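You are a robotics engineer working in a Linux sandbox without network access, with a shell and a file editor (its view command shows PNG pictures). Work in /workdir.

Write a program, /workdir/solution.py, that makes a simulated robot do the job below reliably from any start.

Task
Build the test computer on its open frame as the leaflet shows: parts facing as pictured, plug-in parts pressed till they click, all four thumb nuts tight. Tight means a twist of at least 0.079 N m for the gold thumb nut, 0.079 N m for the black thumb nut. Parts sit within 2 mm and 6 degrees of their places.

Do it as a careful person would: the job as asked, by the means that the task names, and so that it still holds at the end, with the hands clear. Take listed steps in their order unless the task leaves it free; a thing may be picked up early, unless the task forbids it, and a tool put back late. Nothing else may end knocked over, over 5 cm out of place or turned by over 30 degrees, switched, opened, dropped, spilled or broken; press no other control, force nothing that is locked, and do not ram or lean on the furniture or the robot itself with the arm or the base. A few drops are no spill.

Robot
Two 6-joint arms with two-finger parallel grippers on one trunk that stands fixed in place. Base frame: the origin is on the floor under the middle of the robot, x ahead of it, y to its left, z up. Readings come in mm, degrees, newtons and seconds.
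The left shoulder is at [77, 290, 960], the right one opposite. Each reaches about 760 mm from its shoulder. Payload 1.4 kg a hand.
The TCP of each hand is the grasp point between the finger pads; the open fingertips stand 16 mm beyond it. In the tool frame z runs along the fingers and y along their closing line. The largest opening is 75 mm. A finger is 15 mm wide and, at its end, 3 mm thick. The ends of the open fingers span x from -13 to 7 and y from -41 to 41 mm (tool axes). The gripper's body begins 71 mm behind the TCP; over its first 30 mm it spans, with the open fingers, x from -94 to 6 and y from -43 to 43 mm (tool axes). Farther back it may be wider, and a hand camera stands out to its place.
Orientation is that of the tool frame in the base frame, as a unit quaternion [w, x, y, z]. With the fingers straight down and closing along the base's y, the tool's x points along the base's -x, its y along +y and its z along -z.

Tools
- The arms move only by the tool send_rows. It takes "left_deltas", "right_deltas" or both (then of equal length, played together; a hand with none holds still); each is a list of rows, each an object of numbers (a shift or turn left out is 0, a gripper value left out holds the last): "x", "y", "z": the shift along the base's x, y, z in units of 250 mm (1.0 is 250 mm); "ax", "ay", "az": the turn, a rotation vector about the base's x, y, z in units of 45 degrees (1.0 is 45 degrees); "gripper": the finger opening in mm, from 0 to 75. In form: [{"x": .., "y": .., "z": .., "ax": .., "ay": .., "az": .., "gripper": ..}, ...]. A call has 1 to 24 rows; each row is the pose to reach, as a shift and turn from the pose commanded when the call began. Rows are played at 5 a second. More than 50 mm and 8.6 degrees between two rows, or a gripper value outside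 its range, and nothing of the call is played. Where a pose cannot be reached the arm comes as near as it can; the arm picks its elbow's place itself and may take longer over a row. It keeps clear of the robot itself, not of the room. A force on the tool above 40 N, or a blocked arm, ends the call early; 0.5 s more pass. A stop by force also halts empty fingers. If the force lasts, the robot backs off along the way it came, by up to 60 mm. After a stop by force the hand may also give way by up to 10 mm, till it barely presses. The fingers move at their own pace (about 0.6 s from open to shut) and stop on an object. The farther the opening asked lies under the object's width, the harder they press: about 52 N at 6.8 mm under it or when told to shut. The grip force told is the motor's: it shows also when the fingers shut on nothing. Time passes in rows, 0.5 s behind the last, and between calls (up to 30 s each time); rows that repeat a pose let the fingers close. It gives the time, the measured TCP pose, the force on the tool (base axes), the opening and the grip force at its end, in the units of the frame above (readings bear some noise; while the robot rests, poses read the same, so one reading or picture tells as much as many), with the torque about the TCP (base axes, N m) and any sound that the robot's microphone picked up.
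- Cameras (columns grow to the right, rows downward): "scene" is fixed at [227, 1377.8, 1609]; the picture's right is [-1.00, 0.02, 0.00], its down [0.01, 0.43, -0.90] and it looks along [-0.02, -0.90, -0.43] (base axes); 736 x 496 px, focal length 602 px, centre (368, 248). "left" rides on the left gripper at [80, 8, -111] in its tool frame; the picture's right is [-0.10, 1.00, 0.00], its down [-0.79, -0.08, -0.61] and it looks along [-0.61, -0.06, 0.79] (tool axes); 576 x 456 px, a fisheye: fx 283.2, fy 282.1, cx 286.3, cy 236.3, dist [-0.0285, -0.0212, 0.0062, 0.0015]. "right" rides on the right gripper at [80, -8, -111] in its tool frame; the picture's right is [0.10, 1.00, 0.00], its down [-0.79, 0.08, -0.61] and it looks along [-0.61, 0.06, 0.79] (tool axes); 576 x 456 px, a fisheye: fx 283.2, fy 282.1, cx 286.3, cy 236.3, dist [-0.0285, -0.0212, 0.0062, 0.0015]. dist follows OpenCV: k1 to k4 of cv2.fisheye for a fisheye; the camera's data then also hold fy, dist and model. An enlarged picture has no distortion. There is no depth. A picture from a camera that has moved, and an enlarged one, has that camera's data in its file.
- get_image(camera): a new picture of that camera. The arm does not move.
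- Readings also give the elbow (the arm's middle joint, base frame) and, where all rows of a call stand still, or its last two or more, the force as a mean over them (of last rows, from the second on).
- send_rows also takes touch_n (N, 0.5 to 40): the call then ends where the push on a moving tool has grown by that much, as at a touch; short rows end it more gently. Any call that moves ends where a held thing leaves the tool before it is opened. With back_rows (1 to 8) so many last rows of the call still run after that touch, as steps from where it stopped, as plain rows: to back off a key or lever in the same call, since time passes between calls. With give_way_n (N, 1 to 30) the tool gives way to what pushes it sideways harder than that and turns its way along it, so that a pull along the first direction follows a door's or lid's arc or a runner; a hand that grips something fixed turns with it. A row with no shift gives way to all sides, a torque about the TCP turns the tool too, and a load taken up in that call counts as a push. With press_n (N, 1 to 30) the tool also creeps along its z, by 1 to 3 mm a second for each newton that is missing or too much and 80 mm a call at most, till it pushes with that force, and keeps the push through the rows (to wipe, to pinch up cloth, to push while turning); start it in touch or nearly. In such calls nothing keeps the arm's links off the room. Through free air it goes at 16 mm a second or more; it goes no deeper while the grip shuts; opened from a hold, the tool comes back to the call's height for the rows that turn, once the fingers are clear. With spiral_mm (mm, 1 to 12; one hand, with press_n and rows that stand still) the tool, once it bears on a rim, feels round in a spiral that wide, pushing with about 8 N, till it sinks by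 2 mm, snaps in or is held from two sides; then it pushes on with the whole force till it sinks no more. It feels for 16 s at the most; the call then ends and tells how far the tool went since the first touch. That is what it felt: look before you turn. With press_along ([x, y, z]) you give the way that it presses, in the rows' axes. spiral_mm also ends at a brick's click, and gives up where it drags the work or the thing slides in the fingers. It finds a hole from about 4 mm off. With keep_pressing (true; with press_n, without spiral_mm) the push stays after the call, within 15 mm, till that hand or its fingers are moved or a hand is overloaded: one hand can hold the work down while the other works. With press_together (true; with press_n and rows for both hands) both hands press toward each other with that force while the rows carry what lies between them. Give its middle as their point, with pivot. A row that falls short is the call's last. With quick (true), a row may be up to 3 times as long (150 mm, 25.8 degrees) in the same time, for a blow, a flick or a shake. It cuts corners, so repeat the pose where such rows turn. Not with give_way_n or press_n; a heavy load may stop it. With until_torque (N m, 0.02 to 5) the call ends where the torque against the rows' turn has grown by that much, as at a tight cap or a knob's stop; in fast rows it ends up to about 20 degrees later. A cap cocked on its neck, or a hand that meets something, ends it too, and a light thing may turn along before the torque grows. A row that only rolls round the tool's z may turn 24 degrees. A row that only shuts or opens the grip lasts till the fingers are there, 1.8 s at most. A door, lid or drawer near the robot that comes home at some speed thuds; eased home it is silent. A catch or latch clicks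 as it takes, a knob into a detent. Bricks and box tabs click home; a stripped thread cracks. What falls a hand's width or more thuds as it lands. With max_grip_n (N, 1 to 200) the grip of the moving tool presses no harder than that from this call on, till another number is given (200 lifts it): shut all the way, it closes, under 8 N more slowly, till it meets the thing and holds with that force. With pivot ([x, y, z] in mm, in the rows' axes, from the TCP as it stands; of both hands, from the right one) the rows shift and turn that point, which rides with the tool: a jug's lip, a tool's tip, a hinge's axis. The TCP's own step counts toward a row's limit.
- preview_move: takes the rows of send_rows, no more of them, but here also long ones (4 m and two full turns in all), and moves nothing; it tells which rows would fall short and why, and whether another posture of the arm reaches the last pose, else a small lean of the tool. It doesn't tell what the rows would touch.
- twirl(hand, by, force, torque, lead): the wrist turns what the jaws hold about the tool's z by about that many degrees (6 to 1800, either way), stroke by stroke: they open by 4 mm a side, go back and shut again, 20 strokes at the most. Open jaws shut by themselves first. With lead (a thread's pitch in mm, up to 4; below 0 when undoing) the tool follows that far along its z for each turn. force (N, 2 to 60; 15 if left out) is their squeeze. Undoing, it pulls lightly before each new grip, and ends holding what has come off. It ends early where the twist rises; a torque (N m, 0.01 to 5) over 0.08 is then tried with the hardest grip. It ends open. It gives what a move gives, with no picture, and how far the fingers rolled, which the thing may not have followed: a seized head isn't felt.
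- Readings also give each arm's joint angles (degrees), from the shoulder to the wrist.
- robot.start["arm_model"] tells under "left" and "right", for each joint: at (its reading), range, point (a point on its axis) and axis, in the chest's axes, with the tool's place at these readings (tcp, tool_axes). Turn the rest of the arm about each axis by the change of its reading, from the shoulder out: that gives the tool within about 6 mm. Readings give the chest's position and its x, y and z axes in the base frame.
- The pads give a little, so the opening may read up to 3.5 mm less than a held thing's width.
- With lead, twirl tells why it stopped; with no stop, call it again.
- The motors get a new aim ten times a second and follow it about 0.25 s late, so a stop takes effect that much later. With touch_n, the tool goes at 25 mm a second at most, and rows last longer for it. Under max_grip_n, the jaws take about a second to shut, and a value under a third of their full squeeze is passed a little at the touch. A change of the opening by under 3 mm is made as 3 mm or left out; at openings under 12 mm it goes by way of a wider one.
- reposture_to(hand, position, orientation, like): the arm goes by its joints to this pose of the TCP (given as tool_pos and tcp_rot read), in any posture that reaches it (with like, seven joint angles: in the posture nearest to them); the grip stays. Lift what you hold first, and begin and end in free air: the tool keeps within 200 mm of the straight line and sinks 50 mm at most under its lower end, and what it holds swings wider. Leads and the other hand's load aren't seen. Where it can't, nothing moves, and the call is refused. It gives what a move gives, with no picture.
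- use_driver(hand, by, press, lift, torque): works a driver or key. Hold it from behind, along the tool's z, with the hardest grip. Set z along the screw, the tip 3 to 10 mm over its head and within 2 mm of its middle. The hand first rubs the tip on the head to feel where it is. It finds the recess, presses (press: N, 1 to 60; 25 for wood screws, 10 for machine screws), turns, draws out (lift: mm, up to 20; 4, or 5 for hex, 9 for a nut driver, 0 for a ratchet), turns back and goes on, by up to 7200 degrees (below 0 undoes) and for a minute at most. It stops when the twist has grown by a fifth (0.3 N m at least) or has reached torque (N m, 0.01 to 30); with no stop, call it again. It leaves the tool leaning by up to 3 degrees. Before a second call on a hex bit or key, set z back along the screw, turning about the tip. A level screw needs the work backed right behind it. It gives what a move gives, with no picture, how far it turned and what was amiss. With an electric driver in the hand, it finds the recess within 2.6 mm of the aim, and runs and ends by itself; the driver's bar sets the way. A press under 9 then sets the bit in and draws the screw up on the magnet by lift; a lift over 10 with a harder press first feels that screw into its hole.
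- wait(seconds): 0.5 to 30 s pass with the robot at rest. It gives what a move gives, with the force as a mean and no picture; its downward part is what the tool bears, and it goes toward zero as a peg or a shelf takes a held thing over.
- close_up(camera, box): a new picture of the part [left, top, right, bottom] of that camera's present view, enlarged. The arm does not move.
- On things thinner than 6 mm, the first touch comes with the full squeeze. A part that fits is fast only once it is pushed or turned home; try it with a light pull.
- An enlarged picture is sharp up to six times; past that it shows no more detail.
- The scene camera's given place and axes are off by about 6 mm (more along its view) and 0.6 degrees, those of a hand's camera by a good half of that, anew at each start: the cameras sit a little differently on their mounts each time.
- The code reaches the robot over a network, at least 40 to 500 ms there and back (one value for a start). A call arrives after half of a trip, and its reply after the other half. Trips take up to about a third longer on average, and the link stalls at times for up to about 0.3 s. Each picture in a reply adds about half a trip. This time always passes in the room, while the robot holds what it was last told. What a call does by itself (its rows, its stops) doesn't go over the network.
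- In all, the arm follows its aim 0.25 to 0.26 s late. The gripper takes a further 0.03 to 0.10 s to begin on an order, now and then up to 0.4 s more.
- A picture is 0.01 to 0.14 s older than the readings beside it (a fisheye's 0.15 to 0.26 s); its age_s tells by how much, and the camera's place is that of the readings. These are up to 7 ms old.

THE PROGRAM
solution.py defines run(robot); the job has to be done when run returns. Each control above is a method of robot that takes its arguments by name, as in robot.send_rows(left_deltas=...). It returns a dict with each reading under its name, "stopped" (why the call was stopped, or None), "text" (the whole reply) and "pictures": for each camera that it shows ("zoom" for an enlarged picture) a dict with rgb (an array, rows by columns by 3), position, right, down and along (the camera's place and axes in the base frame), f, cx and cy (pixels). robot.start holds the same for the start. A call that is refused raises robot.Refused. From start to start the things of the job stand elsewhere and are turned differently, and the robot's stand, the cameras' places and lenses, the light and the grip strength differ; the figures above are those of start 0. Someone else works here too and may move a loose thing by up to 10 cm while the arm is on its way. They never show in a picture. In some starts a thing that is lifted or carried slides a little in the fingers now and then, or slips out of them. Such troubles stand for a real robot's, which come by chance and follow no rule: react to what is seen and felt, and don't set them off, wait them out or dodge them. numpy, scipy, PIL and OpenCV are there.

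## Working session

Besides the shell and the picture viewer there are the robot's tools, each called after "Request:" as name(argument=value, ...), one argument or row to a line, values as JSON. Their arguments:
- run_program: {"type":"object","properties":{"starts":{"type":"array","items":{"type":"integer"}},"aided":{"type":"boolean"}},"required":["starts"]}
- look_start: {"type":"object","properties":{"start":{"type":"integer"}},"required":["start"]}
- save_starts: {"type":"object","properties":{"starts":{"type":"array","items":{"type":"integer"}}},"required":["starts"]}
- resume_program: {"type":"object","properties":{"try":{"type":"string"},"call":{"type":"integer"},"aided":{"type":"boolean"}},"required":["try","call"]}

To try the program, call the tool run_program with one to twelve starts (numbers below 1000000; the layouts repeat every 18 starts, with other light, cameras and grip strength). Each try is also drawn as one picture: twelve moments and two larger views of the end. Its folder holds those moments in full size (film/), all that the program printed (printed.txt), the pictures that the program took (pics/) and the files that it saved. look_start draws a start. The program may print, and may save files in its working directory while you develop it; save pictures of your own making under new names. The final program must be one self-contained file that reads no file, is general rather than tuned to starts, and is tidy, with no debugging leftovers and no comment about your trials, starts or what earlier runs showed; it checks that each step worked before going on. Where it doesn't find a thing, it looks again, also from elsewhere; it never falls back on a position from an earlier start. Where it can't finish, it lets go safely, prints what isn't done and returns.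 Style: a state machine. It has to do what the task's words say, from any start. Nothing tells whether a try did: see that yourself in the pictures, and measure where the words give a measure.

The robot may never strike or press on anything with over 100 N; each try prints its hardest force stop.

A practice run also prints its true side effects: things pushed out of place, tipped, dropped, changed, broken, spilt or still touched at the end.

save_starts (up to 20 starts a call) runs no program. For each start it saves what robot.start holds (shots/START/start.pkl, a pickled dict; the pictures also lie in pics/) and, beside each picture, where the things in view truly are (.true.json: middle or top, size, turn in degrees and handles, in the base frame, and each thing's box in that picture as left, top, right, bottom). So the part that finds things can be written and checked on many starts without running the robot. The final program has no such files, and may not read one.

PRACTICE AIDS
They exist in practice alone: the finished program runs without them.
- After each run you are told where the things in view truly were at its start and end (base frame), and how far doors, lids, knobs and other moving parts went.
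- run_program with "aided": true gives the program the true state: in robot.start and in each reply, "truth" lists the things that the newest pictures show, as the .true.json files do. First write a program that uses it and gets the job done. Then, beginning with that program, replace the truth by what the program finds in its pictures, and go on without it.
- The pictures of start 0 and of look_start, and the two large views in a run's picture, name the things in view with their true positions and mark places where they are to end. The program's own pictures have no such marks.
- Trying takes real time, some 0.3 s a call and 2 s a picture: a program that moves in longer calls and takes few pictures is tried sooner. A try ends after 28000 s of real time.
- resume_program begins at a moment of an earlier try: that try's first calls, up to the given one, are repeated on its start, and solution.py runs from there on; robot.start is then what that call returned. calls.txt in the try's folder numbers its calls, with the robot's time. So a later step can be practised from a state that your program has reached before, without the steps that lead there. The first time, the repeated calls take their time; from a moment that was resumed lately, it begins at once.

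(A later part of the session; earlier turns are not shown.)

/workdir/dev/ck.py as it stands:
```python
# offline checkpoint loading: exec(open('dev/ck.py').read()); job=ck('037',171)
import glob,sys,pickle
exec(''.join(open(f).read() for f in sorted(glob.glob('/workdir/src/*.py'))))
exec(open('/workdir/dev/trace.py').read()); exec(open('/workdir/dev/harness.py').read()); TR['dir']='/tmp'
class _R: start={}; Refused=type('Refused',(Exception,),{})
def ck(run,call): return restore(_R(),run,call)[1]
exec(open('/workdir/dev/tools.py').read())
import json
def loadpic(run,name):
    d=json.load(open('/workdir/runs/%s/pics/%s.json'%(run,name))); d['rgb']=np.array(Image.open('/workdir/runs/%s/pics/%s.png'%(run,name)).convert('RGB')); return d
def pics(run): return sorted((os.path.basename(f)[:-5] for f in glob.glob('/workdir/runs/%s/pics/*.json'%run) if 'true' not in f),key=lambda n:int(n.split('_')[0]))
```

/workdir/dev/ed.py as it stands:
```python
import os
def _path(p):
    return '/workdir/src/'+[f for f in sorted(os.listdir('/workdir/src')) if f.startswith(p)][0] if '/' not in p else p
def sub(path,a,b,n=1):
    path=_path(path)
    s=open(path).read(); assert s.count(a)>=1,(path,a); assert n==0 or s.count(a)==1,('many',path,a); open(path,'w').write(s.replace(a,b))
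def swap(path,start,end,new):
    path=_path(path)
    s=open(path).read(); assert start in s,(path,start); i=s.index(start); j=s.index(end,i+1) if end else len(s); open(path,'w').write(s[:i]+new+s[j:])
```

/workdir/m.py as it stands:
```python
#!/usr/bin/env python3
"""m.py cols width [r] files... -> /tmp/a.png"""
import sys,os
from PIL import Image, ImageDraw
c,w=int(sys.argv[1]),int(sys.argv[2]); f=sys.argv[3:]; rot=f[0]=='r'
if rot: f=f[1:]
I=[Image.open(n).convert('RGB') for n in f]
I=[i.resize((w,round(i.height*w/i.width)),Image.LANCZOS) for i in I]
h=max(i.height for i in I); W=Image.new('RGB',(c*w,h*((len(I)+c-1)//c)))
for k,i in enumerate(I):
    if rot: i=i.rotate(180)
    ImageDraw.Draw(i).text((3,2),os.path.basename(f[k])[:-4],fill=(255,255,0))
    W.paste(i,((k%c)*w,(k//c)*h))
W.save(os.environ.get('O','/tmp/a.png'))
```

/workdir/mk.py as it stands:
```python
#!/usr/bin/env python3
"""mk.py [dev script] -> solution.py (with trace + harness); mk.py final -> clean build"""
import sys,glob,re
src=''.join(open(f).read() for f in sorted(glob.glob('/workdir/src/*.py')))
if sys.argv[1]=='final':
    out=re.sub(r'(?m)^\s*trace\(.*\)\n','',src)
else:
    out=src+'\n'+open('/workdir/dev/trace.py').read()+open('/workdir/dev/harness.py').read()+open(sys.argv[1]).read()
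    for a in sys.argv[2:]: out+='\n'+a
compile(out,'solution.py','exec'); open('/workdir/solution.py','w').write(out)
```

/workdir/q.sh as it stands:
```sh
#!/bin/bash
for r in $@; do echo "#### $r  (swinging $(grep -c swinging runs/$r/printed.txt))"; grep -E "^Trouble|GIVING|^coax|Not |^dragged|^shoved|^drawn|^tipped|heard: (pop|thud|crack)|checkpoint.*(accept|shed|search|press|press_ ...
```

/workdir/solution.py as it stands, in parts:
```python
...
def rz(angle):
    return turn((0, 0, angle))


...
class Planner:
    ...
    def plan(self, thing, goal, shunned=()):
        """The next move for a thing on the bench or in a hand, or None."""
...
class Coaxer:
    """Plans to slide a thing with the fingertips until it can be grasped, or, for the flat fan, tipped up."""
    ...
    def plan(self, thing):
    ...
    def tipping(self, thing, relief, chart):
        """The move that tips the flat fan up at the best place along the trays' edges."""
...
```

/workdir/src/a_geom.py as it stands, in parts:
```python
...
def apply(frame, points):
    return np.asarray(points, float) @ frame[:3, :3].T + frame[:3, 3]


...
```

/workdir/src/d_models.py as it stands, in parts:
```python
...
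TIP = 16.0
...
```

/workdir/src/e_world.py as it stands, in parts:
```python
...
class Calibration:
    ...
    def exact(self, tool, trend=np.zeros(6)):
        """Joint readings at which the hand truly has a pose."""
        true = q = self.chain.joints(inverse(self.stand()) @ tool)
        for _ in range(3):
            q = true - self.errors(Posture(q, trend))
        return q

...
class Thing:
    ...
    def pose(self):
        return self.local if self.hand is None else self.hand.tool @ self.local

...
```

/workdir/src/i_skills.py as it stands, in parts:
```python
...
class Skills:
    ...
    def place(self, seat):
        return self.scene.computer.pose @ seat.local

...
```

```bash
cd /workdir && cat src/h_slide.py; ./q.sh 064_start31 | grep -A1 "coax fan"
```

```text
# ------------------------------------------------- things that no grasp fits

class Chart:
    """The cheapest ways along which a thing can slide from where it lies."""

    STEP = 5

    def __init__(self, thing, relief, arms):
        hull = ConvexHull((apply(thing.pose, thing.shape.corners) - thing.middle)[:, :2])
        inner, outer = -hull.equations[:, 2].max(), np.linalg.norm(hull.points, axis=1).max()
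        floor = max(relief.heights(thing.middle[:2] + 0.8 * hull.points[hull.vertices]).min() - BENCH_TOP, 0.0)
        tall, low, edge = (relief.spaces(*limits)[::self.STEP, ::self.STEP]
                           for limits in ((-np.inf, floor + 6.0), (-np.inf, floor + 2.0), (-1.0, np.inf)))
        self.points = np.moveaxis(np.indices(tall.shape), 0, -1) * self.STEP + Relief.CORNER
        reach = np.min([np.linalg.norm(self.points - arm.chain.base[:2], axis=-1) for arm in arms], axis=0)
        danger = sum(weight * np.maximum(need - space, 0) for weight, need, space in (
            (0.6, outer + 6, tall), (6.0, inner + 2, tall), (0.2, outer + 4, low), (3.0, inner + 2, low),
            (0.5, 45, edge), (8.0, 18, edge), (0.03, reach, 520)))
        index, links = np.arange(tall.size).reshape(tall.shape), []
        for step in itertools.product(range(-2, 3), repeat=2):
            if math.gcd(*step) == 1:
                here, there = index[2:-2, 2:-2].ravel(), np.roll(index, step, (0, 1))[2:-2, 2:-2].ravel()
                worse = np.maximum(danger.flat[there] - danger.flat[here], 0)
                links.append((self.STEP * norm(step) * (1 + 0.05 * danger.flat[there]) + 4.0 * worse, here, there))
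        weights, *ends = map(np.concatenate, zip(*links))
        graph = coo_matrix((weights, ends), (tall.size,) * 2)
        self.costs, self.before = dijkstra(graph, indices=self.cell(thing.middle), return_predecessors=True)
        self.start, self.homeward = thing.middle[:2], min(((arm.chain.base - thing.middle)[:2] for arm in arms), key=norm)

    def cell(self, point):
        cells = np.rint((point[..., :2] - Relief.CORNER) / self.STEP).astype(int)
        return np.ravel_multi_index(tuple(np.moveaxis(cells, -1, 0)), self.points.shape[:2], mode="clip")

    def legs(self, goal):
        """Ends of straight first legs of the way to a point."""
        cells = [self.cell(goal)]
        while self.before[cells[-1]] >= 0:
            cells.append(self.before[cells[-1]])
        way = np.vstack([self.points.reshape(-1, 2)[cells[:0:-1]], goal[:2]])
        straight = [k for k in range(1, len(way)) if norm(way[k] - way[0]) < 130
                    and np.abs((way[:k] - way[0]) @ unit(way[k] - way[0])[::-1].dot(np.diag((1, -1)))).max() < 5.0]
        return [way[k] for k in sorted({math.ceil(share * max(straight, default=0)) for share in (1.0, 0.6, 0.3)})]

    def inward(self):
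        """Ends of short free legs toward the nearer arm, for a thing at the edge of its reach."""
        ends = [(length, self.start + length * unit(self.homeward)) for length in (12.0, 24.0)]
        return [end for length, end in ends if norm(self.homeward) > 660 and self.costs[self.cell(end)] < 1.5 * length + 10]


def tipping_path(flip):
    """Tool poses and forces that roll the flat fan up over a tray's edge, which is the y axis, with x into the tray."""
    contact, tools, forces = np.array([-80.0, 0.0, 11.0]), [], []
    for angle in range(0, 91, 10):
        axes = hand_axes(180, np.interp(angle, (0, 90), (-20, 0))) @ rz(flip)
        tools.append(pose(ry(angle) @ contact - axes @ rz(-flip) @ (2.8 if flip else 6.6, 0, TIP), axes))
        forces.append(-6.0 * unit(ry(angle) @ contact))
    return np.array(tools), np.array(forces)


def pointed(yaw, pitch, roll):
    """The pose of a shut hand whose lowest point is the origin."""
    axes = hand_axes(yaw, pitch) @ rz(roll)
    tips = SHUT_TIPS @ axes.T
    return pose(-tips[tips[:, 2] < tips[:, 2].min() + 0.3].mean(0), axes)


@functools.lru_cache(maxsize=None)
def pointings():
    """Such poses for all ways to hold the hand, each with its roll."""
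    ways = itertools.product(range(-90, 91, 15), (0, 15, 30, 45, 55, 64), (0, 60, -60, 90, -90, 115, -115))
    return [(pointed(*way), way[2]) for way in ways]


class Coaxer:
    """Plans to slide a thing with the fingertips until it can be grasped, or, for the flat fan, tipped up."""

    def __init__(self, planner):
        self.planner, self.scene, self.arms = planner, planner.scene, planner.arms

    def plan(self, thing):
        if not self.scene.is_loose(thing):
            return None
        relief, here = self.scene.relief(thing), self.scene.grounded(thing)
        lying = settled(thing.kind, here, apply(here, thing.shape.corners)[:, 2].min())
        if np.ptp(apply(lying, thing.shape.corners)[:, 2]) > 35:
            return self.shove(thing, relief)
        chart = Chart(thing, relief, self.arms)
        if (lying @ grasps_of(thing.kind).frames)[:, 2, 2].min() < -0.12:
            goal = self.handy_place(thing, here, lying, relief, chart)
            return None if goal is None else self.stroke(thing, relief, chart, goal, 0.0)
        tipping = self.tipping(thing, relief, chart)
        if tipping is None:
            return None
        goal = apply(tipping.place, (-48, 0, 0))
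        askew = wrap(heading(tipping.place) - math.degrees(math.atan2(thing.pose[1, 1], thing.pose[0, 1])), 90)
        depth, along, _ = apply(inverse(tipping.place), thing.middle)
        if -64 < depth < -36 and abs(along) < 9 and abs(askew) < 16:
            return tipping
        return self.stroke(thing, relief, chart, goal, askew)

    def handy_place(self, thing, here, lying, relief, chart):
        """The point nearest along the chart where the thing is easy to grasp, unless it is so where it lies."""
        points, grasps = chart.points[::3, ::3].reshape(-1, 2), grasps_of(thing.kind)
        points = points[np.argsort(chart.costs[chart.cell(points)])][6:1500]
        for part in np.array_split(points, 30) if self.unease(thing, here[None], relief)[0] > 9.5 else ():
            places = np.array([shifted(lying, np.r_[point - thing.middle[:2], 0]) for point in part])
            costs = (self.planner.taking_costs(grasps, places, relief, relief)[0] + grasps.costs).min((1, 2))
            if costs.min() < 9.0:
                return part[np.argmin(costs + chart.costs[chart.cell(part)] / 25)]

    def tipping(self, thing, relief, chart):
        """The move that tips the flat fan up at the best place along the trays' edges."""
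        walls = []
        for tray, frame in trays():
            corners = apply(self.scene.bench.pose @ frame, tray.solids[0].corners[4:])
            for first, last in zip(corners, np.roll(corners, -1, 0)):
                along = unit(last - first)
                axes = np.c_[np.cross(UP, along), -along, UP]
                walls += [pose(first + along * length, axes) for length in np.arange(25, norm(last - first) - 25, 4)]
        walls = np.array(walls)
        lying, standing, near = (relief.heights(placed(walls, sheet(oblong(xs, (-half, half), 0), 2.0))).max(1) - BENCH_TOP
                                 for xs, half in (((-92, -3), 44), ((2, 17), 44), ((2, 25), 54)))
        middles = placed(walls, np.array([[-48.0, 0, 0]]))[:, 0]
        aside = np.abs(np.einsum("ki,ki->k", thing.middle - middles, walls[:, :3, 1]))
        extra = chart.costs[chart.cell(middles)] / 40 + 3.0 * (near > 5) + np.minimum(aside, 12) / 8
        good = (lying < 1) & (standing < 5) & (relief.heights(middles) > BENCH_TOP - 1)
        walls, extra, moves = walls[good], extra[good], []
        for flip, opening in ((0, 40.0), (90, 0.0), (-90, 0.0)):
            tools = tipping_path(flip)[0][::3]
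            path = Grasps([shifted(tools[0], (-25, 0, 0)), *tools], [opening] * 5, np.zeros(5))
            costs = self.planner.standing_costs(path, walls, relief)[0].max(2) + extra[:, None] + abs(flip) / 30
            if np.isfinite(costs).any():
                k, side = np.unravel_index(costs.argmin(), costs.shape)
                moves.append(Move("tip_up", self.arms[side], flip, 0.0, walls[k], opening, costs.min()))
        return min(moves, key=lambda move: move.cost, default=None)

    def touches(self, thing, way, paired):
        """Ways to set the fingertips on a thing's top. Those of a flat hand find little hold there."""
        around = [26.0 * rz(angle)[:, 0] for angle in range(0, 360, 45) if not paired]
        for offset in [-5.0 * way] if thing.shape.radius < 20 else [0 * way, *around]:
            above = thing.middle + offset + 150.0 * UP
            drop = cast([(thing.shape, thing.pose)], above, -UP[None])[0][0]
            for pointing, roll in pointings() if np.isfinite(drop) else ():
                if not paired or thing.name == "fan" and not roll:
                    cost = 0.02 * norm(offset) + 0.05 * abs(np.cross(offset, way)[2]) + 40.0 * (lean(pointing) < 145)
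                    yield shifted(pointing, above - drop * UP), 54.0 * paired, cost - paired

    @staticmethod
    def brink(thing, own, way):
        """Where a thing's top ends, going from its middle in some direction. own: its relief."""
        line = thing.middle + np.outer(np.arange(thing.shape.radius), way)
        heights = own.heights(line)
        return np.c_[line[:, :2], heights][heights > heights.max() - 1.2][-1]

    def rakes(self, thing, own, way):
        """Ways to lay the shut fingers of a flat hand over a thing's far edge."""
        edge, bearing = self.brink(thing, own, -way), math.degrees(math.atan2(-way[1], -way[0]))
        ways = itertools.product(range(-24, 25, 4), (45, 55, 61, 64, 66), (0, 60, -60, 70, -70, 90, -90), (8.0, 6.0, 4.5))
        for aside, pitch, roll, over in ways if abs(bearing) < 100 else ():
            tool = shifted(pointed(bearing + aside, pitch, roll), edge + over * rz(bearing + aside)[:, 0])
            points = GLOVE.at(tool[None], np.zeros(1))[0]
            yield raised(tool, (own.heights(points) - points[:, 2]).max() + 2.0), 0.0, 1.0 + 2.0 * (8.0 - over) + abs(aside) / 15

    def straddles(self, thing, own, way):
        """Ways for a flat hand to set the pad of its upper finger on a thing's near edge, with the lower one beside it."""
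        for angle in range(0, 360, 20) if thing.shape.radius > 30 else ():
            edge = self.brink(thing, own, rz(angle)[:, 0])
            offset = (edge - thing.middle) * (1, 1, 0)
            for pointing, roll in pointings():
                axes, ahead = pointing[:3, :3], unit(pointing[:3, 2] * (1, 1, 0) + 1e-6 * way)
                if abs(roll) == 90 and lean(pointing) < 140 and ahead @ unit(offset) < -0.6:
                    tool = pose(edge + 6.0 * ahead - axes @ (0.3, 10.0 * np.sign(axes[2, 1]), TIP), axes)
                    yield tool, 20.0, 3.0 + 0.08 * abs(np.cross(offset, way)[2]) - 0.03 * offset @ way

    def sweeps(self, thing, own, way):
        """Ways to set the shut fingertips behind a thick thing, so as to push it along."""
        edge = self.brink(thing, own, -way)
        for (pointing, _), space in itertools.product(pointings(), (8.0, 13.0)) if edge[2] > BENCH_TOP + 20 else ():
            yield shifted(pointing, edge - space * way - 11.0 * UP), 0.0, 5.0 + 0.3 * space

    def stroke(self, thing, relief, chart, goal, askew):
        """The best straight slide along the way to a goal, which with two fingertips also turns the thing."""
        whole, own, moves = self.scene.relief(), Relief([(thing.shape, thing.pose)]), []
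        for end in chart.legs(goal) + chart.inward():
            shift = np.r_[end - thing.middle[:2], 0.0]
            way, angle = unit(shift), np.clip(askew, -15 - 0.5 * norm(shift), 15 + 0.5 * norm(shift))
            single = [*self.touches(thing, way, False), *self.rakes(thing, own, way), *self.straddles(thing, own, way)]
            for action, angle, holds in (("drag", angle, list(self.touches(thing, way, True))), ("drag", 0.0, single),
                                         ("shove", 0.0, list(self.sweeps(thing, own, way)))):
                if holds:
                    places = np.array([shifted(turned_about(thing.pose, thing.middle, rz(share * angle)), share * shift)
                                       for share in (0.25, 0.5, 0.75, 1.0)])
                    cost, arm, frame, opening = self.best_hold(thing, Grasps(*zip(*holds)), places, whole, relief)
                    cost -= 12.0 * math.log(norm(shift) + 5) + 0.2 * abs(angle)
                    moves.append(Move(action, arm, frame, 0.0, places[-1], opening, cost, shift + 5.0 * way * (action == "shove")))
        return min((move for move in moves if np.isfinite(move.cost)), key=lambda move: move.cost, default=None)

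    def best_hold(self, thing, holds, places, whole, relief):
        """Cost, arm, pose on the thing and opening of the best of some hand poses with which to slide it through some places."""
        holds.frames = inverse(thing.pose) @ holds.frames
        costs = self.planner.standing_costs(holds, raised(thing.pose, 3.5)[None], whole)[0][0] + holds.costs
        chosen = np.isfinite(costs).any(0)
        costs[:, chosen] += self.planner.standing_costs(holds.some(chosen), places, relief)[0].max(0)
        side, k = np.unravel_index(costs.argmin(), costs.shape)
        return costs.min(), self.arms[side], holds.frames[k], holds.widths[k]

    def walls(self, thing):
        """Points on a thing's steep sides that a fingertip can come down to, each with a way to push there."""
        own, span = Relief([(thing.shape, thing.pose)], self.scene.bare), np.arange(-thing.shape.radius - 10, thing.shape.radius)
        for angle, aside in itertools.product(range(0, 360, 20), span[::9]):
            way = rz(angle)[:, 0]
            line = thing.middle + aside * np.cross(UP, way) + np.outer(span, way)
            heights = own.heights(line)
            steep = heights[3:] - heights[:-3] > 14
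            for k in np.flatnonzero(steep[:-1] & ~steep[1:]):
                for height in {heights[k + 3] - 9.0, np.clip(BENCH_TOP + 22.0, heights[k] + 5.0, heights[k + 3] - 9.0)}:
                    start = np.r_[line[k, :2], height] - 9.0 * way
                    (far,), _, (normal,), _ = cast([(thing.shape, thing.pose)], start, way[None])
                    if far < 20 and normal @ way < -0.75:
                        yield start, start + far * way, way

    def unease(self, thing, places, relief):
        """How hard a thing is to grasp at some places, going by its best few grasps with and without its neighbours."""
        grasps, result = grasps_of(thing.kind), 0.0
        for share, ground in ((1.0, relief), (0.4, self.scene.bare)):
            costs = (self.planner.taking_costs(grasps, places, ground, ground)[0] + grasps.costs).reshape(len(places), -1)
            result += share * np.minimum(np.sort(costs)[:, :3], 16.0).mean(1)
        return result

    def shove(self, thing, relief):
        """The sideways push after which a tall thing is likely to be easiest to grasp."""
        planner, step, pushes = self.planner, 13.0, []
        snags = relief.maps[1].take(relief.cells(apply(thing.pose, thing.kind.skin))) - apply(thing.pose, thing.kind.skin)[:, 2]
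        for start, contact, way in self.walls(thing):
            places = towed(thing, contact, 6 * step * way)
            points = placed(places, thing.kind.skin)
            snag = (relief.maps[1].take(relief.cells(points)) - points[..., 2] - np.maximum(snags, 1.0)).max(1)
            free = (snag < 6.0) & (relief.heights(points).min(1) > BENCH_TOP - 1) & [gap(thing.pose, place)[1] < 55 for place in places]
            places = places[:np.argmin([*free, False])]
            if len(places) >= 2:
                costs = np.convolve(np.r_[22.4, self.unease(thing, places, relief), 22.4], (0.3, 0.5, 0.2), "valid")
                middles = placed(places, thing.shape.middle[None])[:, 0, :2]
                reach = np.min([np.linalg.norm(middles - arm.chain.base[:2], axis=1) for arm in self.arms], axis=0)
                costs += 0.02 * np.abs(reach - 450) + 0.1 * np.maximum(reach - 640, 0)
                costs += np.maximum.accumulate(np.maximum(snag[:len(places)], 0)) + 0.03 * (contact[2] - BENCH_TOP)
                k = costs.argmin()
                pushes.append((costs[k], start, contact - start + (k + 1) * step * way, places[k]))
        whole, moves = self.scene.relief(), []
        hands = Grasps([frame for frame, _ in pointings()], np.zeros(len(pointings())), np.zeros(len(pointings())))
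        for cost, start, shift, place in sorted(pushes, key=lambda push: push[0]):
            costs = np.maximum(*(planner.standing_costs(hands, pose(point)[None], ground)[0][0]
                                 for point, ground in ((start, whole), (start + shift, relief))))
            side, k = np.unravel_index(costs.argmin(), costs.shape)
            if np.isfinite(costs.min()):
                grasp = inverse(thing.pose) @ shifted(hands.frames[k], start)
                moves.append(Move("shove", self.arms[side], grasp, 0.0, place, 0.0, cost + 0.5 * costs.min(), shift))
            if len(moves) == 12:
                break
        return min(moves, key=lambda move: move.cost, default=None)
  coax fan drag right -47.18 54.0 [ 0.87 26.33  0.  ] [ 440.  -370.   750.7]
  dragged [ 0.87 26.33  0.  ] [ 4.38 24.74  0.58] [ 0.2 -2.6  7.3]
  coax fan drag right -33.3 54.0 [0.58 6.58 0.  ] [ 443.19 -364.19  751.37]
  dragged [0.58 6.58 0.  ] [1.68 9.82 0.34] [-0.4 -1.8  6.4]
  coax fan drag right -32.06 54.0 [-1.3  5.4  0. ] [ 443.19 -364.19  751.95]
  dragged [-1.3  5.4  0. ] [-0.35  8.68  0.55] [ 0.9 -2.8  4.8]
  coax fan drag right -30.82 54.0 [1.31 4.41 0.  ] [ 447.19 -364.19  752.03]
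  dragged [1.31 4.41 0.  ] [ 2.19 10.45 -0.02] [-2.  -1.8  4. ]
  coax fan drag right -29.07 54.0 [-0.33  3.38  0.  ] [ 447.19 -364.19  752.24]
  dragged [-0.33  3.38  0.  ] [1.36 9.   0.32] [ 0.  -2.8  6.3]
  coax fan drag right -28.52 54.0 [1.58 2.6  0.  ] [ 451.19 -364.19  752.3 ]
  dragged [1.58 2.6  0.  ] [2.57 9.44 0.32] [-1.6 -1.   3.5]
  coax fan drag right -26.41 54.0 [-0.02  1.82  0.  ] [ 451.19 -364.19  752.42]
  dragged [-0.02  1.82  0.  ] [0.42 5.99 0.46] [ 0.  -2.   5.4]
  coax fan drag right -25.5 54.0 [-0.97  0.94  0.  ] [ 451.19 -364.19  752.51]
  dragged [-0.97  0.94  0.  ] [-3.22 -0.01  0.76] [ 0.2 -3.   8.1]
  coax fan drag right -23.76 54.0 [-0.18 -0.49  0.  ] [ 451.19 -364.19  752.62]
  dragged [-0.18 -0.49  0.  ] [ 0.79 -9.48  0.  ] [0.1 0.6 5. ]
  coax fan tip_up right 7.27 0.0 None [ 451.19 -316.19  744.  ]
  tipped [-2.27 -4.9   0.26] [ 0.8 -0.7  4.1]
```

```bash
cd /workdir && grep -n -A4 "coax fan drag" runs/064_start31/printed.txt | cut -c1-220 | head -60
```

```text
591:coax fan drag right -47.18 54.0 [ 0.87 26.33  0.  ] [ 440.  -370.   750.7]
592-== checkpoint 661 drag fan t=1492 real=2108
593-195 meas fan           ok  q0.75 s0.68 c0.82 n396 su2.2 tw[-0.7  5.9  2.1  0.3 -0.3 -0. ] @[ 438.4 -390.5  752.8]
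594-dragged [ 0.87 26.33  0.  ] [ 4.38 24.74  0.58] [ 0.2 -2.6  7.3]
595-196 meas fan           ok  q0.79 s0.80 c0.77 n400 su1.9 tw[  3.1  -0.8   1.6  -0.   -0.5 -15.1] @[ 443.1 -370.8  752.3]
--
598:coax fan drag right -33.3 54.0 [0.58 6.58 0.  ] [ 443.19 -364.19  751.37]
599-== checkpoint 672 drag fan t=1520 real=2133
600-197 meas fan           ok  q0.77 s0.81 c0.73 n350 su1.4 tw[ 0.4 -0.1  0.7  0.5  0.2 -0.3] @[ 443.  -370.8  752.1]
601-dragged [0.58 6.58 0.  ] [1.68 9.82 0.34] [-0.4 -1.8  6.4]
602-198 meas fan           ok  q0.74 s0.78 c0.70 n329 su1.9 tw[  1.6  -5.5   1.2   0.4   0.2 -15.8] @[ 444.8 -369.6  752.6]
--
605:coax fan drag right -32.06 54.0 [-1.3  5.4  0. ] [ 443.19 -364.19  751.95]
606-== checkpoint 682 drag fan t=1540 real=2152
607-199 meas fan           ok  q0.79 s0.83 c0.76 n353 su1.1 tw[ 0.4 -0.8 -0.3  0.2  0.2 -0.2] @[ 444.9 -370.4  751.7]
608-dragged [-1.3  5.4  0. ] [-0.35  8.68  0.55] [ 0.9 -2.8  4.8]
609-200 meas fan           ok  q0.79 s0.77 c0.80 n332 su1.7 tw[  2.9  -4.5   0.2   0.1   0.1 -15.8] @[ 446.1 -368.7  752.1]
--
612:coax fan drag right -30.82 54.0 [1.31 4.41 0.  ] [ 447.19 -364.19  752.03]
613-== checkpoint 692 drag fan t=1559 real=2172
614-201 meas fan           ok  q0.79 s0.78 c0.79 n367 su0.8 tw[ 0.2 -0.7 -0.1  0.1  0.1 -0.2] @[ 446.  -369.3  751.9]
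615-dragged [1.31 4.41 0.  ] [ 2.19 10.45 -0.02] [-2.  -1.8  4. ]
616-202 meas fan           ok  q0.78 s0.78 c0.79 n347 su1.7 tw[  0.5  -3.4   0.4   0.1  -0.  -15.7] @[ 447.6 -367.6  752.5]
--
619:coax fan drag right -29.07 54.0 [-0.33  3.38  0.  ] [ 447.19 -364.19  752.24]
620-== checkpoint 702 drag fan t=1578 real=2190
621-203 meas fan           ok  q0.77 s0.70 c0.85 n452 su1.5 tw[-0.1 -1.5 -0.2  0.1  0.1 -0.2] @[ 447.5 -369.1  752.1]
622-dragged [-0.33  3.38  0.  ] [1.36 9.   0.32] [ 0.  -2.8  6.3]
623-204 meas fan           ok  q0.77 s0.77 c0.76 n345 su1.5 tw[  2.6  -2.7   0.1   0.   -0.  -13.9] @[ 449.8 -366.9  752.4]
--
626:coax fan drag right -28.52 54.0 [1.58 2.6  0.  ] [ 451.19 -364.19  752.3 ]
627-== checkpoint 713 drag fan t=1600 real=2210
628-205 meas fan           ok  q0.73 s0.69 c0.78 n440 su1.0 tw[ 0.1 -1.  -0.2  0.1  0.1 -0.2] @[ 449.7 -367.8  752.1]
629-dragged [1.58 2.6  0.  ] [2.57 9.44 0.32] [-1.6 -1.   3.5]
630-206 meas fan           ok  q0.75 s0.77 c0.74 n358 su1.6 tw[  0.1  -1.8   0.2   0.1   0.  -15.3] @[ 451.3 -366.   752.5]
--
633:coax fan drag right -26.41 54.0 [-0.02  1.82  0.  ] [ 451.19 -364.19  752.42]
634-== checkpoint 724 drag fan t=1622 real=2233
635-207 meas fan           ok  q0.73 s0.68 c0.78 n438 su1.3 tw[ 0.1 -1.4 -0.3 -0.1  0.1 -0.2] @[ 451.3 -367.5  752.1]
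636-dragged [-0.02  1.82  0.  ] [0.42 5.99 0.46] [ 0.  -2.   5.4]
637-swinging [ 0.06 -0.3   0.4  -0.21  0.02  0.08]
--
641:coax fan drag right -25.5 54.0 [-0.97  0.94  0.  ] [ 451.19 -364.19  752.51]
642-== checkpoint 735 drag fan t=1641 real=2256
643-209 meas fan           ok  q0.71 s0.67 c0.75 n450 su1.0 tw[ 0.2 -1.  -0.3 -0.   0.1 -0.2] @[ 452.3 -366.2  752.2]
644-dragged [-0.97  0.94  0.  ] [-3.22 -0.01  0.76] [ 0.2 -3.   8.1]
645-210 meas fan           ok  q0.78 s0.81 c0.75 n414 su1.2 tw[  0.2   0.5   0.2  -0.1   0.  -11.9] @[ 451.4 -363.7  752.7]
--
648:coax fan drag right -23.76 54.0 [-0.18 -0.49  0.  ] [ 451.19 -364.19  752.62]
649-== checkpoint 745 drag fan t=1660 real=2277
650-swinging [ 0.06 -0.27  0.41 -0.25  0.02  0.1 ]
651-211 meas fan           ok  q0.71 s0.63 c0.81 n451 su1.1 tw[ 0.1 -1.1 -0.5  0.1 -0.  -0.2] @[ 451.5 -364.7  752.2]
652-dragged [-0.18 -0.49  0.  ] [ 0.79 -9.48  0.  ] [0.1 0.6 5. ]
```

```bash
cd /workdir && for r in runs/*/; do if grep -q "coax fan drag" $r/printed.txt 2>/dev/null; then echo "# $r"; grep -A6 "coax fan" $r/printed.txt | awk '/coax fan/{printf "\n%s %s op%s sh %s %s %s %s", $3,$4,$6,$7,$8,$9,$10} /^dragged/{f=1;next} f&&/meas fan/{match($0,/tw\[[^]]*\]/); printf "  -> %s %s", $4, substr($0,RSTART,RLENGTH); f=0}'; echo; fi; done | cut -c1-150 | grep -v '^$' | head -90
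```

```text
# runs/045_start22/
527 coax opt=1057 sh real=1669   
drag right op54.0 sh [13.61 27.94 0. ]  -> ok tw[-0.9  2.6  1.9 -0.1 -0.4 -3.6]
538 coax opt=1082 sh real=1696   
tip_up right op0.0 sh None [ 333.8 -358.49
# runs/047_start24/
524 coax opt=1047 sh real=1112   
drag right op54.0 sh [-37.88 9.33 0. ]  -> ok tw[-1.5 -2.3 -0.6  0.1  1.1 -0.7]
535 coax opt=1075 sh real=1140   
drag right op54.0 sh [-48.86 7.33 0. ]  -> ok tw[-3.1  0.4  0.   0.1 -0.4 -0.7]
545 coax opt=1096 sh real=1163   
tip_up right op0.0 sh None [ 431.51 -360.94
# runs/049_start24/
720 coax opt=1726 sh real=3158   
drag right op54.0 sh [-42.4 10.04 0. ]  -> ok tw[-5.  -1.2 -1.1  1.1 -0.8 -1.5]
733 coax opt=1762 sh real=3205   
drag right op54.0 sh [-40.31 6.43 0. ]  -> ok tw[ 1.9 -0.5 -0.6 -0.7  0.8 -0. ]
743 coax opt=1785 sh real=3237   
tip_up right op0.0 sh None [ 436.06 -361.28
# runs/051_start27/
850 coax opt=2026 sh real=3124   
drag right op0.0 sh [ 29.94 -14.7 0.  -> ok tw[-22.1   6.9  -0.5  -0.1  -0.5   0. ]
861 coax opt=2057 sh real=3153   
drag right op0.0 sh [ 21.5 -11.86 0.  -> ok tw[-19.8  11.4  -0.2   0.1  -0.1   0.1]
872 coax opt=2082 sh real=3179   
drag right op0.0 sh [ 19.35 -11.23 0.  -> ok tw[-17.5   9.5  -0.2  -0.1  -0.1  -0.7]
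882 coax opt=2104 sh real=3202   
drag right op0.0 sh [22.07 -9.34 0. ]  -> ok tw[-19.2   8.9  -0.1  -0.   -0.1  -0.2]
892 coax opt=2127 sh real=3224   
drag right op0.0 sh [18.78 -8.85 0. ]  -> ok tw[-18.3   8.8  -0.    0.1  -0.1  -0.1]
902 coax opt=2148 sh real=3244   
drag right op0.0 sh [17.85 -8.67 0. ]  -> ok tw[-17.6   9.   -0.2   0.1  -0.   -0.1]
912 coax opt=2171 sh real=3268   
drag right op0.0 sh [ 22.12 -23.87 0.  -> ok tw[-20.9  23.   -0.6  -0.1   0.1  -0.3]
922 coax opt=2195 sh real=3291   
drag right op0.0 sh [ 20.31 -22.56 0.  -> ok tw[-21.9  22.8  -0.3  -0.   -0.   -1.4]
932 coax opt=2217 sh real=3313   
drag right op0.0 sh [ 21.42 -27.3 0.  -> ok tw[-23.3  27.7  -0.8   0.1   0.6  -1.1]
942 coax opt=2240 sh real=3333   
drag right op0.0 sh [ 22.57 -22.01 0.  -> ok tw[-19.5  21.2   0.5   0.   -0.2  -0.2]
952 coax opt=2263 sh real=3354   
drag right op0.0 sh [ 19.33 -25.81 0.  -> ok tw[-20.2  24.7  -0.6  -0.1  -0.1  -1.1]
962 coax opt=2286 sh real=3376   
drag right op0.0 sh [ 19.61 -24.15 0.  -> ok tw[-21.1  24.7  -0.5  -0.3   0.2  -1. ]
973 coax opt=2311 sh real=3402   
drag right op0.0 sh [ 20.52 -24.15 0.  -> ok tw[-21.5  23.2  -0.6   0.3   0.3  -0.4]
983 coax opt=2334 sh real=3422   
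drag right op0.0 sh [ 20.82 -22.64 0.  -> ok tw[-17.8  21.6  -1.   -0.   -0.6  -1.7]
993 coax opt=2357 sh real=3445   
drag right op0.0 sh [ 17.17 -21.07 0.  -> ok tw[-16.7  19.9  -0.2  -0.    0.1  -1.3]
1003 coax opt=2379 sh real=3466   
drag right op0.0 sh [ 16.3 -19.46 0.  -> ok tw[-16.   19.6  -0.2   0.1   0.1  -0.5]
1014 coax opt=2405 sh real=3487   
drag right op0.0 sh [ 15.61 -19.14 0.  -> ok tw[-14.9  19.4  -0.1   0.1  -0.   -0.2]
1025 coax opt=2430 sh real=3509   
drag right op0.0 sh [ 14.56 -18.96 0.  -> ok tw[-13.6  17.6  -0.5  -0.1  -0.1  -1.1]
1035 coax opt=2452 sh real=3529   
drag right op0.0 sh [ 8.19 -22.22 0.  -> ok tw[-6.5 20.3 -0.2 -0.  -0.4 -2.5]
1045 coax opt=2474 sh real=3546   
1078 coax opt=2569 sh real=3666   
drag right op0.0 sh [ 2.34 -79.87 0.  -> BAD tw[ -5.1  18.7   0.1  -0.7   1.4 -36.9]
1095 coax opt=2611 sh real=3705   
drag right op0.0 sh [ 9.2 -28.98 0.  -> ok tw[-7.9 22.8  0.6  0.  -0.4 -0.2]
1106 coax opt=2642 sh real=3731   
drag right op0.0 sh [ 8.01 -32.17 0.  -> ok tw[-7.5 24.2  0.2  0.  -0.   0.1]
1118 coax opt=2672 sh real=3757   
drag right op54.0 sh [ 2.35 -68.47 0.  -> BAD tw[ -6.4  26.3  -0.1  -0.2   1.2 -15.9]
1133 coax opt=2709 sh real=3795   
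1134 coax opt=2716 sh real=3798   
1135 coax opt=2718 sh real=3799   
1136 coax opt=2719 sh real=3800   
1137 coax opt=2721 sh real=3802   
# runs/052_start51/
953 coax opt=2410 sh real=3706   
drag right op0.0 sh [-21.3 -37.81 0. ]
973 coax opt=2458 sh real=3768   
drag right op0.0 sh [-20.02 -42.32 0. ]
987 coax opt=2496 sh real=3803   
drag right op0.0 sh [-20.61 -41.59 0. ]
1000 coax opt=2526 sh real=3835   
drag right op0.0 sh [-20.75 -42.38 0. ]
1014 coax opt=2555 sh real=3867   
drag right op0.0 sh [-21.09 -37.74 0. ]
# runs/055_start45/
757 coax opt=1948 sh real=3319   
drag right op20.0 sh [ 30.1 -16.06 0.  -> ok tw[-7.6  1.1 -1.2 -0.3 -1.2 -5.1]
769 coax opt=1982 sh real=3361   
drag right op20.0 sh [12.17 -6.16 0. ]  -> ok tw[-5.9  3.  -0.6 -0.1 -0.2 -1.3]
783 coax opt=2015 sh real=3396   
drag right op20.0 sh [ 10.56 -27.96 0.  -> ok tw[ 4.3 -4.2 -3.4 -0.3 -2.9  4.8]
```

```bash
cd /workdir && ./m.py 4 380 runs/064_start31/m195.jpg runs/064_start31/m196.jpg runs/064_start31/m198.jpg runs/064_start31/m200.jpg runs/064_start31/m206.jpg runs/064_start31/m210.jpg runs/064_start31/m212.jpg runs/064_start31/m213.jpg; cat > /tmp/e5.py <<'EOF'
exec(open('/workdir/dev/ck.py').read())
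np.set_printoptions(precision=1,suppress=True,linewidth=200)
for c in (661,672,682,692,702,713,724,735,745):
    job=ck('064_start31',c); t=job.thing; m=job.move
    tool=t.pose@m.grasp
    print(c,t.middle,'fan yaw %.0f'%math.degrees(math.atan2(t.pose[1,1],t.pose[0,1])),'->%.0f'%math.degrees(math.atan2(m.place[1,1],m.place[0,1])),'tool z',tool[:3,2]*57.3,'y',tool[:3,1].round(2),'tips in fan',apply(m.grasp,[(0,27+1.5,TIP),(0,-28.5,TIP)]).ravel(), 'q',m.arm.calibration.exact(tool))
EOF
OMP_NUM_THREADS=1 python3 /tmp/e5.py; grep -n "def fan_model" -A16 src/d_models.py
```

```text
661 [ 439.1 -396.3  750.7] fan yaw -135 ->-107 tool z [  0.    0.  -57.3] y [ 1.  0. -0.] tips in fan [ 13.2 -19.7  20.4  12.8  20.5 -20. ] q [-18.5  44.6  90.1  47.2  90.5  72.8]
672 [ 442.6 -370.8  751.4] fan yaw -122 ->-104 tool z [  0.    0.  -57.3] y [ 1.  0. -0.] tips in fan [ 13.  -14.6  24.5  13.   15.4 -24. ] q [-14.9  43.6  91.5  46.6  90.3  76.3]
682 [ 444.5 -369.6  751.9] fan yaw -119 ->-102 tool z [  0.    0.  -57.3] y [ 1.  0. -0.] tips in fan [ 13.1 -13.6  25.   12.9  14.3 -24.7] q [-14.7  43.8  90.9  47.1  90.3  76.6]
692 [ 445.9 -368.6  752. ] fan yaw -117 ->-100 tool z [  0.    0.  -57.3] y [ 1.  0. -0.] tips in fan [ 13.1 -12.7  25.4  12.9  13.4 -25.2] q [-14.6  44.1  90.5  47.2  90.3  76.8]
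702 [ 447.5 -367.6  752.2] fan yaw -116 ->-99 tool z [  0.    0.  -57.3] y [ 1.  0. -0.] tips in fan [ 13.1 -12.   25.8  12.9  12.6 -25.6] q [-14.4  44.3  90.   47.5  90.3  77. ]
713 [ 449.6 -366.8  752.3] fan yaw -113 ->-96 tool z [  0.    0.  -57.3] y [ 1. -0. -0.] tips in fan [ 13.1 -10.7  26.3  12.9  11.3 -26.2] q [-14.2  44.7  89.3  47.8  90.4  77.2]
724 [ 451.2 -366.   752.4] fan yaw -112 ->-96 tool z [  0.    0.  -57.3] y [ 1. -0. -0.] tips in fan [ 13.1 -10.2  26.6  12.9  10.7 -26.5] q [-14.1  44.9  88.8  48.   90.4  77.3]
735 [ 452.2 -365.1  752.5] fan yaw -110 ->-94 tool z [  0.    0.  -57.3] y [ 1. -0. -0.] tips in fan [ 13.2  -9.4  26.8  12.9   9.9 -26.8] q [-13.9  45.   88.6  48.2  90.4  77.5]
745 [ 451.4 -363.7  752.6] fan yaw -106 ->-91 tool z [  0.    0.  -57.3] y [ 1. -0. -0.] tips in fan [ 13.2  -7.6  27.4  12.8   8.2 -27.4] q [-13.8  44.8  89.   48.   90.4  77.7]
168:def fan_model():
169-    """Origin: the fan's middle. The grille with the bright hub faces -x."""
170-    solids = [box((-12.5, 12.5), (-40, 40), (-40, 40), (46, 48, 48))]
171-    for side, hub in ((-1, SILVER), (1, (46, 48, 48))):
172-        face = pose((12.5 * side, 0, 0), ry(90 * side))
173-        solids += [rod(0, 0, 75, (0, 0.02), None, face, sharp=False), rod(0, 0, 27.6, (0, 0.5), hub, face, sharp=side < 0)]
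174-        solids += [rod(i * 35.4, j * 35.4, 6, (0, 0.05), SILVER, face, sides=10) for i in (1, -1) for j in (1, -1)]
175-    return Shape(solids)
176-
177-
178-def rotor_model():
179-    """The fan's seven blades. Nothing else tells its foot from its other edges."""
180-    blades = [box((-0.9, 0.9), (-10.4, 10.4), (12, 35.6), None, pose(axes=rx(90 + 360 / 7 * k) @ rz(38.5))) for k in range(7)]
181-    return Shape([*blades, rod(0, 0, 27.4, (-10, 10), None, pose(axes=ry(90)))])
182-
183-
184-def board_tray_model():
```

View /tmp/a.png

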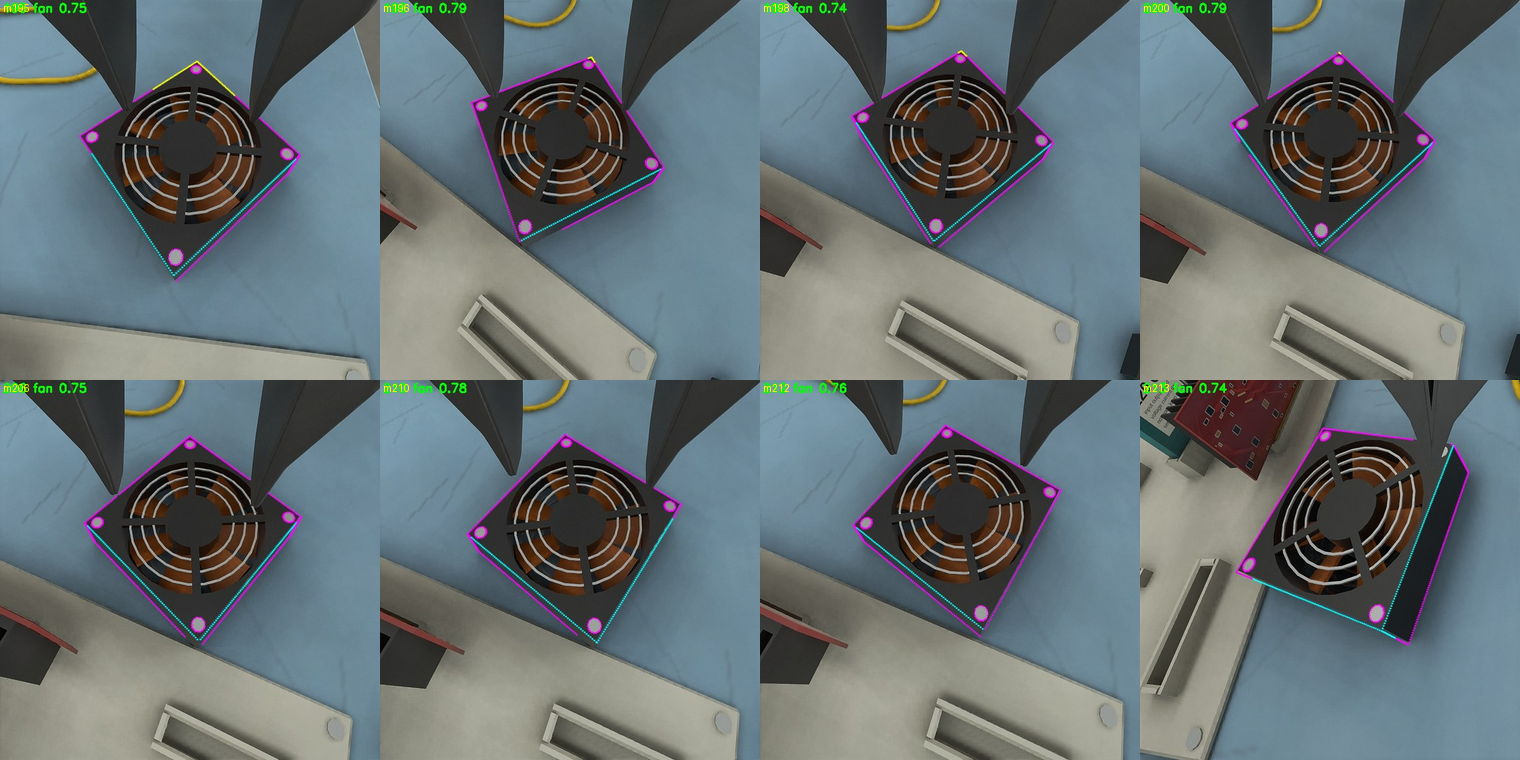

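```bash
cd /workdir && cat > /tmp/ed1.py <<'EOF'
exec(open('/workdir/dev/ed.py').read())
sub('h_slide','''        goal = apply(tipping.place, (-48, 0, 0))
''','')
sub('h_slide','''        if -64 < depth < -36 and abs(along) < 9 and abs(askew) < 16:
            return tipping
''','''        if -68 < depth < -36 and abs(along) < 9 and abs(askew) < 16:
            return tipping
        goal = apply(tipping.place, (-9 - 40 * np.abs(rz(askew)[0]).sum(), 0, 0))
''')
EOF
python3 /tmp/ed1.py; cat > /tmp/e5.py <<'EOF'
exec(open('/workdir/dev/ck.py').read())
np.set_printoptions(precision=1,suppress=True,linewidth=200)
for c in (661,672,702,745):
    job=ck('064_start31',c); t=job.thing; m=Coaxer(job.planner).plan(t)
    print(c,t.middle,m.action,'fan yaw %.0f'%math.degrees(math.atan2(t.pose[1,1],t.pose[0,1])),'->%.0f'%math.degrees(math.atan2(m.place[1,1],m.place[0,1])),m.shift,m.opening)
EOF
OMP_NUM_THREADS=1 python3 /tmp/e5.py; ./mk.py dev/go.py "OPT.update(patience=8,cap=6300)" && python3 -c "import ast;ast.parse(open('solution.py').read())"
```

```text
661 [ 439.1 -396.3  750.7] drag fan yaw -135 ->-113 [ 0.1 14.6  0. ] 54.0
672 [ 442.6 -370.8  751.4] drag fan yaw -122 ->-102 [ 0.6 -9.5  0. ] 54.0
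702 [ 447.5 -367.6  752.2] drag fan yaw -116 ->-95 [ -0.3 -11.    0. ] 54.0
745 [ 451.4 -363.7  752.6] drag fan yaw -106 ->-90 [ -0.2 -11.    0. ] 54.0
```

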